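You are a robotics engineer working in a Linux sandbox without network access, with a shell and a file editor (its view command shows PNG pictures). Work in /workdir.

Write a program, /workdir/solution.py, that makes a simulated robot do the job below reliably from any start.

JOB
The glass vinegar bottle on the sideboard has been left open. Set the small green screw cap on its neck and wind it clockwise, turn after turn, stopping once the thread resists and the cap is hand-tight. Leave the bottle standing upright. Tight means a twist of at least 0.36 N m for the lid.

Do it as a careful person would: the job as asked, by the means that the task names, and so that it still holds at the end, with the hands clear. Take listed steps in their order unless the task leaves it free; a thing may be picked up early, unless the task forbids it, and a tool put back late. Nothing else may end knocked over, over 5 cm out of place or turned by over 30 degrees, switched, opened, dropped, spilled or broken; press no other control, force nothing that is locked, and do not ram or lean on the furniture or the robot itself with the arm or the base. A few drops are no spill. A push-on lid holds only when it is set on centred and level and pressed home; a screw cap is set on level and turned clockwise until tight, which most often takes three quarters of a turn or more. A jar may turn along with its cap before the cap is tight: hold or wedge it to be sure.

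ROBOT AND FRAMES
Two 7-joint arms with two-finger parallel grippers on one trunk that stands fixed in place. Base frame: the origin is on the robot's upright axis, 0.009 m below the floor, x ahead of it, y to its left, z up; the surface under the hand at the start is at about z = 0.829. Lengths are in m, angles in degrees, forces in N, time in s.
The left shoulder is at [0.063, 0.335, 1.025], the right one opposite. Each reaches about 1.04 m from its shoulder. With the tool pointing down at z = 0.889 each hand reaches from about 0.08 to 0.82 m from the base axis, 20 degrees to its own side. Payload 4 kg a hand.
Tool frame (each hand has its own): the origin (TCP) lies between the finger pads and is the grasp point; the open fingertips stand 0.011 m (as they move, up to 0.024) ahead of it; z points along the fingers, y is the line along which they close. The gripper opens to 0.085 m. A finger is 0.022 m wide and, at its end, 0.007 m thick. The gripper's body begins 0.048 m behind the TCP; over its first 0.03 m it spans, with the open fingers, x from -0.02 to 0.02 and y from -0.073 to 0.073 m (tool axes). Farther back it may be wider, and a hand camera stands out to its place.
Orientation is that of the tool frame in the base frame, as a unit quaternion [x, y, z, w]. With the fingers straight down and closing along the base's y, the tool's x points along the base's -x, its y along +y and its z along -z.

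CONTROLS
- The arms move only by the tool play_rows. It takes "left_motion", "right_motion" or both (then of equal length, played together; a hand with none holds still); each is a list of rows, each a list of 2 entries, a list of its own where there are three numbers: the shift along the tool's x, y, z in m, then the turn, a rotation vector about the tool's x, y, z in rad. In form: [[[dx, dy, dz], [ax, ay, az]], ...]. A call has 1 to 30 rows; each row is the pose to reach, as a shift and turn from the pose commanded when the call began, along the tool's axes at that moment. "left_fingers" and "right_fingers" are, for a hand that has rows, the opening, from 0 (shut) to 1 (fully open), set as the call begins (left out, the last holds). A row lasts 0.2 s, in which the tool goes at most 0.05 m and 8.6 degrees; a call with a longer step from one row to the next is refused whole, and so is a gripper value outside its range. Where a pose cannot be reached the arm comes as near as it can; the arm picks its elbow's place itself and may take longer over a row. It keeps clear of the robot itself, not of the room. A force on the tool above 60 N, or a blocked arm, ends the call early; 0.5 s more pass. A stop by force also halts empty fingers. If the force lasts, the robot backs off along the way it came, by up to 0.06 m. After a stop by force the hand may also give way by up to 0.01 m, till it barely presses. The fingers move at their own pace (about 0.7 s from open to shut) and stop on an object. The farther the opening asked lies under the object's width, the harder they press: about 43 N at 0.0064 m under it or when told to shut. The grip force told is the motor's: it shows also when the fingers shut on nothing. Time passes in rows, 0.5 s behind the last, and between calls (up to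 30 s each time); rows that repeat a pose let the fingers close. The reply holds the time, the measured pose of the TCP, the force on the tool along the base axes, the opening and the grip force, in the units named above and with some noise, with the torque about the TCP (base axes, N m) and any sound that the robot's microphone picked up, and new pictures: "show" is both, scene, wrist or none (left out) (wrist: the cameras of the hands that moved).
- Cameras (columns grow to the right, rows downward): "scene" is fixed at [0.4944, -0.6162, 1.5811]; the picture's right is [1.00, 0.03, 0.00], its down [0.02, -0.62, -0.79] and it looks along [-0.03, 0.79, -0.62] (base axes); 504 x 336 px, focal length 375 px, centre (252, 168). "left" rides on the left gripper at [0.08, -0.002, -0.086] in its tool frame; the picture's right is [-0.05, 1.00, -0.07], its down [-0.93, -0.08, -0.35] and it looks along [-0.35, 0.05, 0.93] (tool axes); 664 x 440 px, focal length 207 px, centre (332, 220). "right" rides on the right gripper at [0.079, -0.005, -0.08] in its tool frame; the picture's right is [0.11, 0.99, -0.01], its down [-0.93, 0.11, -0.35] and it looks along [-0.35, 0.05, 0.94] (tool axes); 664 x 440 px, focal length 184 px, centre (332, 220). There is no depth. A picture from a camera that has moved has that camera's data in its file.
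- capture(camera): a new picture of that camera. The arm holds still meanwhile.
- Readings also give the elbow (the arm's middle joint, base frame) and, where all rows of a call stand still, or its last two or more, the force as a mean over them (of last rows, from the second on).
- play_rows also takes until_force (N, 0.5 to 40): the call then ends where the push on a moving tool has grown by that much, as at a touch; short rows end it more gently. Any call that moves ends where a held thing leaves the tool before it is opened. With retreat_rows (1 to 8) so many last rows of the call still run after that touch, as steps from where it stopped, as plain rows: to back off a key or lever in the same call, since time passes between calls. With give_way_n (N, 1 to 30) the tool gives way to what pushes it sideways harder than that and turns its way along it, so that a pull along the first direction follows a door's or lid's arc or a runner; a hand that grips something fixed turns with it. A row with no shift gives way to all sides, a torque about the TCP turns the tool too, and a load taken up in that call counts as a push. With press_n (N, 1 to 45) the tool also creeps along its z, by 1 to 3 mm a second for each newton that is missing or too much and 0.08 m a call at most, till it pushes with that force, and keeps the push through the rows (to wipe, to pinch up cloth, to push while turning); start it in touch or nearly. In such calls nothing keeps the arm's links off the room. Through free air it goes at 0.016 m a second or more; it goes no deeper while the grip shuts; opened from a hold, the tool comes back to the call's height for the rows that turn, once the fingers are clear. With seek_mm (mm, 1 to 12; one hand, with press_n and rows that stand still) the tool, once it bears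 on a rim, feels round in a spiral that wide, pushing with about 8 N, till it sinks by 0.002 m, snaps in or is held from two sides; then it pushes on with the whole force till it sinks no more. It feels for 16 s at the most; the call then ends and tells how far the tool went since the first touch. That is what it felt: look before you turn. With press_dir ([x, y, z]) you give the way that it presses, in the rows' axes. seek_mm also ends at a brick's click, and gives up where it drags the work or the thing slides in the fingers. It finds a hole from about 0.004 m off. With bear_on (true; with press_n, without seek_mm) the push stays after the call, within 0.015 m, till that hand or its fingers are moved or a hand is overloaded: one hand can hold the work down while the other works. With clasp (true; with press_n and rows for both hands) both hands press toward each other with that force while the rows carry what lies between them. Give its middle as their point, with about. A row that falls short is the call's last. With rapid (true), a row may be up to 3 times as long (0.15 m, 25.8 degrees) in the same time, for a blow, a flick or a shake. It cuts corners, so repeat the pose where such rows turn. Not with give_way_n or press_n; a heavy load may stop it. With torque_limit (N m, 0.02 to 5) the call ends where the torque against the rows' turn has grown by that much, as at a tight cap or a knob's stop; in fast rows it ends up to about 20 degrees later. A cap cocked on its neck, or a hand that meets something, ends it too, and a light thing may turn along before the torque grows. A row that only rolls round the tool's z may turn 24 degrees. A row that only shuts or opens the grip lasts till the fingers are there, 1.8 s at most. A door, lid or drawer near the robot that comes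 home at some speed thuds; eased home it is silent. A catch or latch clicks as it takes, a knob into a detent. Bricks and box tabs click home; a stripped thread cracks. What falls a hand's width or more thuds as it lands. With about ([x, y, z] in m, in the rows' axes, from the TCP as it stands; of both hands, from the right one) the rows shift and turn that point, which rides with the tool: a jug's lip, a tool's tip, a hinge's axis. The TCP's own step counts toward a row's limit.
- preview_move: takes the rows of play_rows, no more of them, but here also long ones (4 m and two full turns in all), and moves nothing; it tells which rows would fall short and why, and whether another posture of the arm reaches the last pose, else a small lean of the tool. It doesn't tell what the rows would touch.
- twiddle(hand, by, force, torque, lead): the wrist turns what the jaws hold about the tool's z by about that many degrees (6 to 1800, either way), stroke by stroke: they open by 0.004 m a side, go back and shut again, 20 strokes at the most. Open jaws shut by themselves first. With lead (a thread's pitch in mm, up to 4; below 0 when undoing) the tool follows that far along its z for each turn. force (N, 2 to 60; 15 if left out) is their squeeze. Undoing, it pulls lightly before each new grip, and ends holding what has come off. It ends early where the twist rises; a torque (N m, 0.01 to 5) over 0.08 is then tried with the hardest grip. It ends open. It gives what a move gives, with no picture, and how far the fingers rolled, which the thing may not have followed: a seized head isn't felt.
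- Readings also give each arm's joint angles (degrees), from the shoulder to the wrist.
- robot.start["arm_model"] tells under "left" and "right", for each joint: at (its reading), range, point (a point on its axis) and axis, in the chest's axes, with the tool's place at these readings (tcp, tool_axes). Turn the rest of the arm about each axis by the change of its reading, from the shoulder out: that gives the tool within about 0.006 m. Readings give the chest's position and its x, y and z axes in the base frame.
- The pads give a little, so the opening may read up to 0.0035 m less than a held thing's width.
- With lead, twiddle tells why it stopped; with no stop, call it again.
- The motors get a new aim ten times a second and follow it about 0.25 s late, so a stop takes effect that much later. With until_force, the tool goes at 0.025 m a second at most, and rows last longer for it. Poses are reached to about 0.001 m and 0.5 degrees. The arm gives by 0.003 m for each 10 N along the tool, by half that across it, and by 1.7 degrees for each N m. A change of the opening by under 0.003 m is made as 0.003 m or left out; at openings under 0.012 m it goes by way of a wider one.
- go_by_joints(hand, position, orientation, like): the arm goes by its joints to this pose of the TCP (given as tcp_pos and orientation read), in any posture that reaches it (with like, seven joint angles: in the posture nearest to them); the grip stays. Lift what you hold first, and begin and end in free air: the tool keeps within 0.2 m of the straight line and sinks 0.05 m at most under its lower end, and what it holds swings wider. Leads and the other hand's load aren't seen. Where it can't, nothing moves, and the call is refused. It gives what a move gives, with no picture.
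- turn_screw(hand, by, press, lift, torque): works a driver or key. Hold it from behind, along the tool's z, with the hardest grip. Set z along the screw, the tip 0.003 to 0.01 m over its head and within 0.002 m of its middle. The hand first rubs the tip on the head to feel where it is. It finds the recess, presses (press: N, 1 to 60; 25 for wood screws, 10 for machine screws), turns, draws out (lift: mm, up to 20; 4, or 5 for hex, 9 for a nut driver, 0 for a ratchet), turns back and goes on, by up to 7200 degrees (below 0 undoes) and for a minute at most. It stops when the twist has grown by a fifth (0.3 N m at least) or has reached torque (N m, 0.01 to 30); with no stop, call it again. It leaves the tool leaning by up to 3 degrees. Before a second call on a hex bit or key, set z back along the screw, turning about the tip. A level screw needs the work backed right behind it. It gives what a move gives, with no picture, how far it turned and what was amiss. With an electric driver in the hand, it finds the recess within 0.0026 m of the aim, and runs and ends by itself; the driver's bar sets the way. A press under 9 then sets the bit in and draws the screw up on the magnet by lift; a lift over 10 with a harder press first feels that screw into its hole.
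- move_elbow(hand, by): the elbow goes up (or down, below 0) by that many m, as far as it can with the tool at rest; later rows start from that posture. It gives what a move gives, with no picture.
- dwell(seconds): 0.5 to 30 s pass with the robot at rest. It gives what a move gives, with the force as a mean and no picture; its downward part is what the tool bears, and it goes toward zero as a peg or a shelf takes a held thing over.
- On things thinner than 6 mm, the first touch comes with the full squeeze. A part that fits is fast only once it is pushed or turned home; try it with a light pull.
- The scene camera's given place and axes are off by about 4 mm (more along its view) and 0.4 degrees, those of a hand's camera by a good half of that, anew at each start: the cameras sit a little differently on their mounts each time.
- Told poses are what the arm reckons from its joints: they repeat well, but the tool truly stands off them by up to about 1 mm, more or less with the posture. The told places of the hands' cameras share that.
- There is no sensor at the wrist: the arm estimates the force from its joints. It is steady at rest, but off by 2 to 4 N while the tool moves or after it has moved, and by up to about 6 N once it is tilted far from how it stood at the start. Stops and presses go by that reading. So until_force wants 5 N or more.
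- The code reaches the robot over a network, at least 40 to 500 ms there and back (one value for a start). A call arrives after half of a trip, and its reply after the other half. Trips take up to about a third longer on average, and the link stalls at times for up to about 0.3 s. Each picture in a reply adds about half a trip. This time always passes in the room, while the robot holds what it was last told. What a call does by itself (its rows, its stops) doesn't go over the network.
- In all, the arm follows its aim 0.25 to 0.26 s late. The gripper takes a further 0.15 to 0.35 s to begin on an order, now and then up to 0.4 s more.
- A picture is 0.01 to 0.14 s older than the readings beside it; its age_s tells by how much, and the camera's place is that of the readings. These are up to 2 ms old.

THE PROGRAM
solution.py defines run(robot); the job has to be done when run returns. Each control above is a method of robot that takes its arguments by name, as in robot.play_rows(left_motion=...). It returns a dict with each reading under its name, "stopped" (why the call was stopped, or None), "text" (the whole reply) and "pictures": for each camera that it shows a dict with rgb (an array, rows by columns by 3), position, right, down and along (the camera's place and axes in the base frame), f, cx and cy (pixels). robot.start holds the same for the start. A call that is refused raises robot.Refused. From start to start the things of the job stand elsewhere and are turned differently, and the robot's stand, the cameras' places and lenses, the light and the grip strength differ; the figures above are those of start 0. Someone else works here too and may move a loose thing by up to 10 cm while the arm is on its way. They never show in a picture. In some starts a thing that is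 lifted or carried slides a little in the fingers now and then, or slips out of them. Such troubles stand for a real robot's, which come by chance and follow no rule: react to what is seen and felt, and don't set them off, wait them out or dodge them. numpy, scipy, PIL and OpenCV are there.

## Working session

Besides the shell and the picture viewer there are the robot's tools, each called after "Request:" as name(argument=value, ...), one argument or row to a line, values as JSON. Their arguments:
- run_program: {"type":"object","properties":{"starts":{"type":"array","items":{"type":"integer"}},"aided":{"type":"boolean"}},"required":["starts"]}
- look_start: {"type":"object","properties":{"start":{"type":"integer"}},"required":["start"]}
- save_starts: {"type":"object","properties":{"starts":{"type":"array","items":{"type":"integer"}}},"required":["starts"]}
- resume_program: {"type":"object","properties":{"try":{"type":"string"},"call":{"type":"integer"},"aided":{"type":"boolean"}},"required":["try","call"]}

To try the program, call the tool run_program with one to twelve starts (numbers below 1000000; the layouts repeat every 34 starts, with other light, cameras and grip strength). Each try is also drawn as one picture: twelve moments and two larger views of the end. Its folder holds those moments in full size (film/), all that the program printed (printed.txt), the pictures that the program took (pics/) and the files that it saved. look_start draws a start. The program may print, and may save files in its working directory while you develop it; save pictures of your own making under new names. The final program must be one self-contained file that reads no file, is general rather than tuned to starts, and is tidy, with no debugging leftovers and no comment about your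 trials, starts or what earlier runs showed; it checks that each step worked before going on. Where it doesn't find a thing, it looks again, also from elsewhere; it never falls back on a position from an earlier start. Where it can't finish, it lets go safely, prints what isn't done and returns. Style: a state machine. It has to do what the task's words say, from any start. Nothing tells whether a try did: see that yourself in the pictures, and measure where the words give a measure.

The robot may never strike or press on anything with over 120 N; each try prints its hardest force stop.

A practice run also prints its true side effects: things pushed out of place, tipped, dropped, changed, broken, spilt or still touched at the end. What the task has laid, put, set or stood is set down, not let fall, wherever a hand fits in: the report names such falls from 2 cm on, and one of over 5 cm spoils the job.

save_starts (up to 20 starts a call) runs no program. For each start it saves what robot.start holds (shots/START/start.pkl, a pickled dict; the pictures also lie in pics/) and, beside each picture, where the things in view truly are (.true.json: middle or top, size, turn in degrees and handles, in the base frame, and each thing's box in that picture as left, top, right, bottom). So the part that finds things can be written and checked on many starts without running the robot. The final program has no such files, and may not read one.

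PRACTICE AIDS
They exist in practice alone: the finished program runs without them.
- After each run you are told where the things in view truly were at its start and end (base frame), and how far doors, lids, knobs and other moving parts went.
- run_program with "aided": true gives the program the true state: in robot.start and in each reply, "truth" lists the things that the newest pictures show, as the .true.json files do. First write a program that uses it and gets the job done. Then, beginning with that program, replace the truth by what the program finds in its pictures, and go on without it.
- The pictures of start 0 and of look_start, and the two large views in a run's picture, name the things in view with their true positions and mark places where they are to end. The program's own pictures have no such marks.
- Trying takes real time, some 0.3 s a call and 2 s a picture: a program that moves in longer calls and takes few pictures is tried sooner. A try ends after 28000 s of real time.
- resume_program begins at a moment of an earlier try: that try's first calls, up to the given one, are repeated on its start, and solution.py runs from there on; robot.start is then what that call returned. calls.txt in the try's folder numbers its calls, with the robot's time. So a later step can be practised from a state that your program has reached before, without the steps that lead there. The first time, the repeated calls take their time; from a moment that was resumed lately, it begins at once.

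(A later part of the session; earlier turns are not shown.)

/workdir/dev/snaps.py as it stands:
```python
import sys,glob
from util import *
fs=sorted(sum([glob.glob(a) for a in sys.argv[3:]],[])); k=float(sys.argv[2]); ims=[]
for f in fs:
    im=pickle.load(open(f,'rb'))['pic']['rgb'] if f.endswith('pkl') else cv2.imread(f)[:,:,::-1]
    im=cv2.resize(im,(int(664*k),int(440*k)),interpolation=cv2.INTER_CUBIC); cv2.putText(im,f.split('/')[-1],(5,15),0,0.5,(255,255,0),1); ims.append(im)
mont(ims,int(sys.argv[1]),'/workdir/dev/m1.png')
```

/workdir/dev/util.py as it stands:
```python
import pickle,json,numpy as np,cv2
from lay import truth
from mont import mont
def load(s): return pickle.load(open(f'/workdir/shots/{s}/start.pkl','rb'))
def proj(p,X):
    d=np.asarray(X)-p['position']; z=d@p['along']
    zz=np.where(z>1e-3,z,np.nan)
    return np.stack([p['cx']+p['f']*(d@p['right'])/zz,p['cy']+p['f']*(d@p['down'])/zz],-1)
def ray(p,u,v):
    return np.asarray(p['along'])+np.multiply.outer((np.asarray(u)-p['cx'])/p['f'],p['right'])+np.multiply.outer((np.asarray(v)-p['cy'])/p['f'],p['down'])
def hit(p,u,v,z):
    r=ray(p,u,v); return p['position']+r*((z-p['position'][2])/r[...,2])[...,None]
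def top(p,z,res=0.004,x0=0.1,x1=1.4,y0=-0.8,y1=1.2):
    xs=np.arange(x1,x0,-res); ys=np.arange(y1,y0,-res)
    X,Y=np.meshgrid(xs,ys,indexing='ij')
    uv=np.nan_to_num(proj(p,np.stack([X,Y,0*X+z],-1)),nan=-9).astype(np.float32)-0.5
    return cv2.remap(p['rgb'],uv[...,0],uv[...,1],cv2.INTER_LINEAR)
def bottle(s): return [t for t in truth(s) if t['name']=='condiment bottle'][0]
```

View /workdir/start0/pics/000_scene.png

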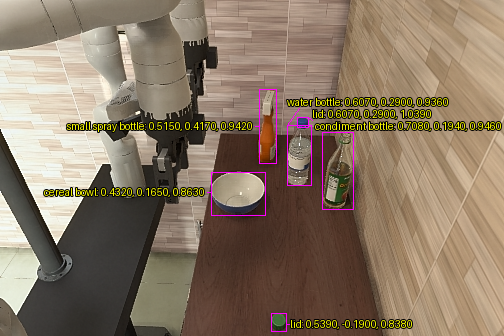

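```bash
cd /workdir && ls runs | head -20; ls runs/007_start0 runs/006_start0 runs/005_start0; cat dev/exp5.py; cat dev/exp6.py; python3 - <<'E'
import json
L=json.load(open('dev/layouts.json'))
for k,T in L.items():
    print(k,' '.join('%s(%.2f,%.2f)'%(n,*T[n]['centre'][:2]) for n in ('cap','bottle','water','bowl','spray','box') if n in T))
E
```

```text
004_start0
005_start0
006_start0
007_start0
008_start12
009_start0
009_start1
009_start10
009_start11
009_start2
009_start3
009_start4
009_start5
009_start6
009_start7
009_start8
009_start9
010_start12
010_start13
010_start14
runs/005_start0:
calls.txt
film
film.png
pics
printed.txt
snap00_left_capfar.pkl
snap01_left_capnear.pkl
snap02_left_capat.pkl
snap03_left_capgrip.pkl
snap04_left_caplift.pkl
snap05_left_overneck.pkl
snap06_right_botfar.pkl
snap07_right_botnear.pkl
snap08_right_botnear.pkl
snap09_right_botat.pkl
snap10_right_botgrip.pkl
snap11_left_overneck.pkl
snap12_scene_.pkl
solution.py

runs/006_start0:
calls.txt
film
film.png
pics
printed.txt
snap00_left_.pkl
snap01_left_above.pkl
snap02_left_on.pkl
snap03_left_turn.pkl
snap04_left_turn.pkl
snap05_left_turn.pkl
snap06_left_turn.pkl
snap07_left_turn.pkl
snap08_left_open.pkl
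solution.py

runs/007_start0:
calls.txt
film
film.png
pics
printed.txt
snap00_left_s.pkl
snap01_left_s.pkl
snap02_left_s.pkl
snap03_left_s.pkl
snap04_left_s.pkl
snap05_left_s.pkl
solution.py
def run(robot):
    b=Bot(robot)
    goj(b,'left',[0.45,0.15,1.2],frame(0,60))
    goj(b,'right',[0.40,-0.25,1.25],frame(10,60))
    jrows(b,'left',[0.50,0.2,1.15],frame(0,45))
    jrows(b,'right',[0.42,-0.04,1.22],frame(75,10)); b.snap('right','side')
    roll(b,'left',90); b.snap('right','front')
    roll(b,'left',-180);b.grip('left',0.5); b.snap('right','back')
    jrows(b,'right',[0.40,-0.3,1.25],frame(10,60))
    jrows(b,'left',[0.75,0.1,1.0],frame(-20,40))
    jrows(b,'left',[0.80,0.2,0.95],frame(-40,10))
    jrows(b,'left',[0.45,0.25,1.25],frame(0,60))
    b.call('move_elbow',hand='left',by=0.1); b.say('left','elbow')
    goj(b,'left',[0.45,0.25,1.25],frame(0,60))
    goj(b,'right',[0.40,-0.3,1.25],frame(10,60))
    for x in (1.0,1.03,1.05,1.07,1.09):
        print(x,robot.preview_move(left_motion=b.rows('left',[(np.array([x,0.33,0.94]),frame(0,20))])))
def run(robot):
    import io,contextlib
    with contextlib.redirect_stdout(open('log.txt','w')): go(robot)
def go(robot):
    b=Bot(robot); pickle.dump(dict(robot.start),open('start.pkl','wb'))
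    jrows(b,'left',[0.38,0.47,1.25],frame(10,55)); b.snap('left','L2')
    jrows(b,'right',[0.38,-0.40,1.25],frame(20,55)); b.snap('right','R2'); b.snap('scene','S')
    jrows(b,'right',[0.44,-0.12,1.25],frame(20,55)); b.snap('right','R1')
    jrows(b,'left',[0.46,0.17,1.25],frame(-5,55)); b.snap('left','L1')
    B=np.array(find(robot.start,'condiment bottle')['centre']); d=B[:2]-[0.06,0.33]; D=np.linalg.norm(d)
    jrows(b,'right',[0.38,-0.40,1.25],frame(20,55))
    p=np.array([0.06,0.33])+d/D*min(D-0.14,0.78)
    jrows(b,'left',[p[0],p[1],1.15],frame(np.degrees(np.arctan2(d[1],d[0])),45)); b.snap('left','near')
0 cap(0.54,-0.19) bottle(0.71,0.19) water(0.61,0.29) bowl(0.43,0.17) spray(0.52,0.42) box(0.54,-0.55)
1 cap(0.75,-0.11) bottle(0.87,-0.04) box(0.55,-0.36)
2 cap(0.77,-0.11) bottle(0.86,-0.02) bowl(0.94,0.22) box(0.58,-0.31)
3 cap(0.77,0.04) bottle(0.91,0.17) water(1.12,0.37) bowl(0.98,0.43) box(0.56,-0.24)
4 cap(0.51,0.50) bottle(0.50,0.58) bowl(0.43,0.84) box(0.50,0.20)
5 cap(0.71,0.01) bottle(0.82,0.15) water(1.06,0.33) bowl(0.91,0.34) box(0.48,-0.27)
6 cap(0.50,-0.17) bottle(0.57,0.18) water(0.50,0.32) bowl(0.37,0.24) spray(0.40,0.45) box(0.56,-0.51)
7 cap(0.48,-0.20) bottle(0.67,0.16) water(0.57,0.28) bowl(0.39,0.21) spray(0.51,0.41) box(0.49,-0.48)
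8 cap(0.54,-0.20) bottle(0.56,0.19) water(0.53,0.30) bowl(0.38,0.16) spray(0.45,0.41) box(0.63,-0.56)
9 cap(0.77,-0.04) bottle(0.90,0.05) water(1.14,0.28) bowl(0.99,0.29) box(0.57,-0.29)
10 cap(0.76,-0.00) bottle(0.87,0.15) water(1.12,0.33) bowl(0.92,0.31) box(0.51,-0.27)
11 cap(0.57,0.47) bottle(0.74,0.62) water(0.65,0.93) box(0.53,0.11)
12 cap(0.79,-0.03) bottle(0.97,0.09) water(1.17,0.26) bowl(0.99,0.36) box(0.56,-0.20)
13 cap(0.77,0.04) bottle(0.90,0.20) water(1.12,0.39) bowl(0.97,0.43) box(0.53,-0.23)
14 cap(0.77,0.01) bottle(0.87,0.02) bowl(0.89,0.36) box(0.52,-0.24)
15 cap(0.78,-0.01) bottle(0.93,0.03) water(1.14,0.29) bowl(1.01,0.33) box(0.55,-0.28)
16 cap(0.49,0.51) bottle(0.63,0.84) water(0.53,0.98) bowl(0.36,0.87) spray(0.45,1.12) box(0.50,0.22)
17 cap(0.76,-0.11) bottle(0.96,0.03) water(1.16,0.18) bowl(0.94,0.20) box(0.47,-0.35)
18 bottle(0.75,0.20) water(0.65,0.27) bowl(0.52,0.20) spray(0.54,0.40) box(0.61,-0.53)
19 cap(0.43,-0.20) bottle(0.59,0.15) water(0.51,0.28) bowl(0.34,0.28) spray(0.42,0.43) box(0.41,-0.49)
20 cap(0.75,-0.08) bottle(0.84,-0.11) box(0.55,-0.35)
21 cap(0.72,-0.01) bottle(0.81,0.05) box(0.54,-0.25)
22 cap(0.59,-0.17) bottle(0.77,0.17) water(0.66,0.30) bowl(0.52,0.27) spray(0.58,0.45) box(0.65,-0.48)
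23 cap(0.46,-0.18) bottle(0.63,0.14) water(0.51,0.29) bowl(0.38,0.15) spray(0.43,0.44) box(0.46,-0.53)
24 bottle(0.84,0.14) water(0.79,0.34) bowl(0.62,0.21) spray(0.68,0.48)
25 cap(0.49,-0.24) bottle(0.65,0.20) water(0.57,0.24) bowl(0.38,0.14) spray(0.48,0.38) box(0.47,-0.59)
26 cap(0.74,0.10) bottle(0.96,0.29) water(1.09,0.43) bowl(0.89,0.45) box(0.57,-0.12)
27 cap(0.60,0.43) bottle(0.69,0.46) box(0.55,0.06)
28 cap(0.72,0.01) bottle(0.80,-0.02) box(0.54,-0.23)
29 cap(0.55,0.47) bottle(0.73,0.57) water(0.62,0.94) box(0.60,0.17)
30 cap(0.74,-0.15) bottle(0.89,-0.19) bowl(0.96,0.14) box(0.49,-0.33)
31 cap(0.71,0.01) bottle(0.89,0.01) water(1.07,0.33) bowl(0.91,0.34) box(0.50,-0.24)
32 cap(0.70,0.03) bottle(0.92,0.04) water(1.02,0.37) bowl(0.85,0.34) box(0.49,-0.25)
33 cap(0.73,-0.00) bottle(0.92,0.08) water(1.08,0.32) bowl(0.91,0.30) box(0.56,-0.21)
```

```bash
cd /workdir/dev && python3 snaps.py 3 0.75 '../runs/005_start0/snap0[1-9]*' '../runs/005_start0/snap11*' '../runs/006_start0/snap0[12]*'
```

```text
(no output)
```

View /workdir/dev/m1.png

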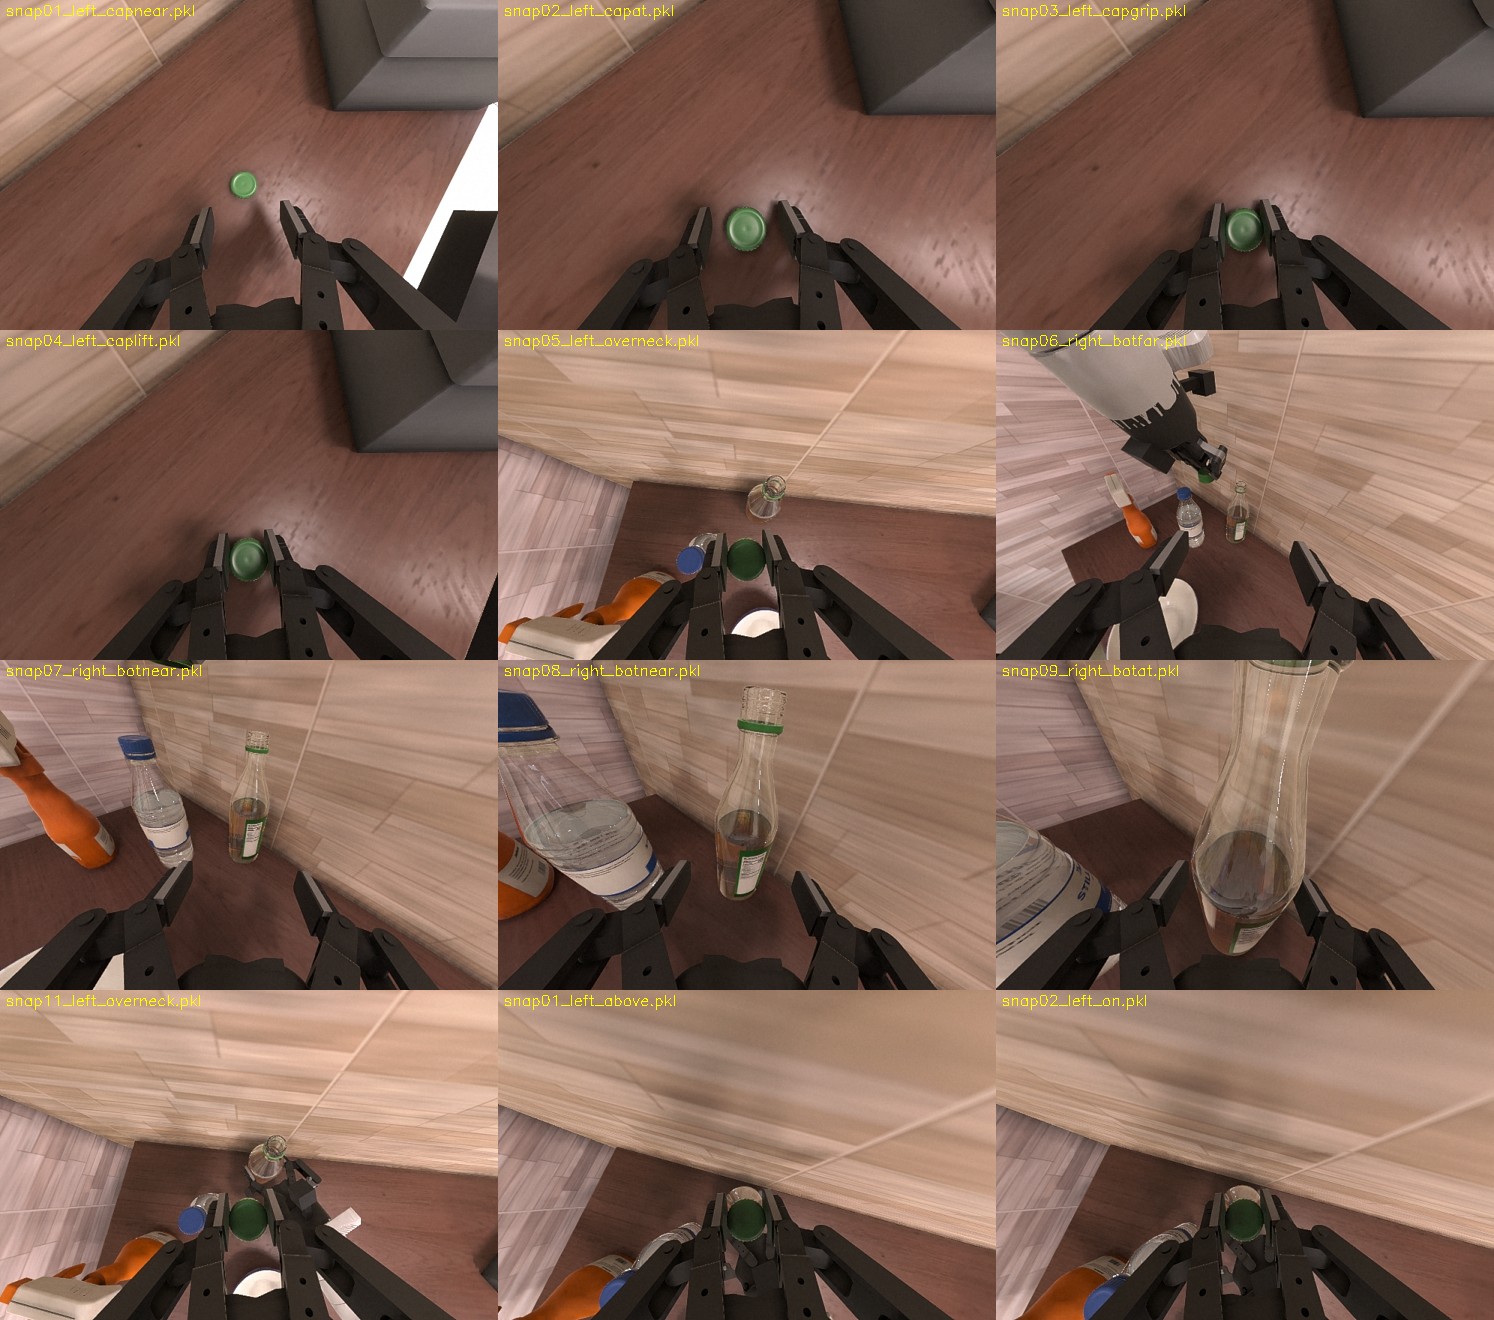

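```bash
cd /workdir && python3 - <<'E'
import pickle
d=pickle.load(open('runs/005_start0/snap11_left_overneck.pkl','rb'))
for k,v in d['state'].items():
    if k not in('arm_model','text','truth'): print(k,v)
print([t for t in d['truth'] if t['name'] in('lid','condiment bottle')])
E
sed -n '/^def run/,$p' runs/006_start0/solution.py | head -30; cut -c1-260 runs/006_start0/printed.txt | head -40
```

```text
stopped None
time_s 49.1
left_tcp_pos [0.626, 0.2239, 1.1279]
left_orientation [0.95, 0.085, 0.3, -0.026]
left_wrist_force [0.3, -1.4, -1.4]
left_ft_torque [0.18, -0.12, 0.01]
left_width 0.0311
left_finger_force 42.7
left_joint angles [49.2, 16.1, 40.6, 86.0, 3.3, 49.0, -24.4]
left_elbow [0.144, 0.243, 1.4281]
right_tcp_pos [0.7048, 0.1919, 0.9306]
right_orientation [0.782, 0.246, 0.546, -0.172]
right_wrist_force [-2.5, -3.6, 0.7]
right_ft_torque [-0.1, 0.15, 0.11]
right_width 0.0641
right_finger_force 42.9
right_joint angles [74.4, 71.2, 67.0, 88.1, -152.9, 38.2, 98.9]
right_elbow [0.1768, 0.0531, 1.1549]
chest position [-0.0, -0.0003, 1.025]
chest axes [[1.0, 0.0, 0.0], [0.0, 1.0, 0.0001], [0.0, -0.0001, 1.0]]
right joints allow a turn about the tool's z of [330.0, -170.0]
left joints allow a turn about the tool's z of [210.0, -200.0]
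left_mean force [0.33, -1.4, -1.45]
right_mean force [-2.47, -2.64, 0.83]
[{'name': 'condiment bottle', 'centre': [0.708, 0.194, 0.946], 'size': [0.066, 0.066, 0.233], 'yaw': 53.0, 'tilt': 0, 'foot_top_z': [0.829, 1.063]}, {'name': 'lid', 'centre': [0.625, 0.224, 1.111], 'size': [0.032, 0.032, 0.018], 'yaw': 144.0, 'tilt': 0, 'foot_top_z': [1.102, 1.12]}, {'name': 'lid', 'centre': [0.607, 0.29, 1.039], 'size': [0.032, 0.032, 0.013], 'yaw': 95.0, 'tilt': 0, 'foot_top_z': [1.033, 1.046]}]
def run(robot):
    b=Bot(robot); b.call('dwell',seconds=1,verbose=True)
    r=b.snap('left')
    bot=find(r,'condiment bottle'); cap=find(r,'lid',0.018)
    z0=bot['foot_top_z'][0]; B=np.array(bot['centre'][:2]+[z0]); p,R=b.pose('left')
    off=R.T@(np.array(cap['centre'])-p); print('off',off)
    R=frame(20,55)
    b.move('left',B+UP*(0.233+0.009+0.012)-R@off,R); b.move('left',B+UP*(0.233+0.009+0.012)-R@off,R);print(find(b.snap('left','above'),'lid',0.018))
    b.move('left',B+UP*(0.233+0.009-0.022)-R@off,R,step=0.002,until_force=6,verbose=True); print(find(b.snap('left','on'),'lid',0.018))
    b.call('dwell',seconds=2,verbose=True)
    for i in range(5):
        turn(b,'left',B,-20,press_n=6,torque_limit=0.5,verbose=(i==0)); b.call('dwell',seconds=1); b.say('left','dwell');b.say('right','dwell')
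        print(find(b.snap('left','turn'),'lid',0.018))
    b.grip('left',0.55); print(find(b.snap('left','open'),'lid',0.018)); b.call('dwell',seconds=2); b.say('left','dwell');b.say('right','dwell')
>> dwell {'seconds': 1} 
 time_s: 51.6
left_tcp_pos: [0.6261, 0.2237, 1.1281]
left_orientation: [0.95, 0.085, 0.3, -0.026]
left_wrist_force: [0.4, -1.4, -1.5]
left_mean force: [0.31, -1.37, -1.48]
left_ft_torque: [0.17, -0.1, 0.0]
left_width: 0.0311
left_finger_force: 42.6
left_joint angles: [49.2, 16.1, 40.6, 86.0, 3.3, 49.0, -24.5]
left_elbow: [0.144, 0.243, 1.4281]
right_tcp_pos: [0.7049, 0.1918, 0.9308]
right_orientation: [0.782, 0.247, 0.546, -0.172]
right_wrist_force: [-2.1, -3.8, 0.8]
right_mean force: [-2.18, -3.75, 0.78]
right_ft_torque: [-0.11, 0.12, 0.12]
right_width: 0.0641
right_finger_force: 42.3
right_joint angles: [74.4, 71.2, 67.0, 88.1, -152.9, 38.2, 98.9]
right_elbow: [0.1773, 0.0532, 1.1552]
chest position: [-0.0, -0.0003, 1.025]
chest axes: [[1.0, 0.0, 0.0], [0.0, 1.0, 0.0001], [0.0, -0.0001, 1.0]] 
KEYS ['stopped', 'text', 'time_s', 'left_tcp_pos', 'left_orientation', 'left_wrist_force', 'left_mean force', 'left_ft_torque', 'left_width', 'left_finger_force', 'left_joint angles', 'left_elbow', 'right_tcp_pos', 'right_orientation', 'right_wrist_force', 'ri
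off [-0.01066108 -0.00051734  0.01340834]
move left t 53.2 p [0.7093, 0.1946, 1.0992] F [-0.9, -0.5, -0.9] T [0.08, -0.23, 0.02] w 0.0311 42.2 q [43.5, 32.9, 40.5, 67.6, -2.6, 56.0, -32.8] e [0.233, 0.1749, 1.3757]
move left t 54.1 p [0.7087, 0.1937, 1.1012] F [-0.7, -1.6, -0.4] T [0.1, -0.09, 0.11] w 0.0311 42.9 q [44.0, 32.3, 40.6, 68.7, -2.2, 54.8, -32.7] e [0.2289, 0.1761, 1.3781]
{'name': 'lid', 'centre': [0.708, 0.194, 1.085], 'size': [0.032, 0.032, 0.018], 'yaw': 153.0, 'tilt': 0, 'foot_top_z': [1.075, 1.094]}
>> play_rows {'until_force': 6} 
 time_s: 57.2
left_tcp_pos: [0.7092, 0.1928, 1.088]
left_orientation: [0.94, 0.163, 0.295, -0.052]
left_wrist_force: [-0.9, -0.6, 0.6]
left_ft_torque: [0.08, -0.14, 0.15]
left_width: 0.0311
left_finger_force: 42.7
left_joint angles: [43.8, 33.0, 40.2, 69.7, -2.4, 53.7, -32.8]
left_elbow: [0.233, 0.1741, 1.375]
right_tcp_pos: [0.7049, 0.1916, 0.9307]
right_orientation: [0.781, 0.246, 0.547, -0.173]
right_wrist_force: [-1.7, -2.8, 0.7]
```

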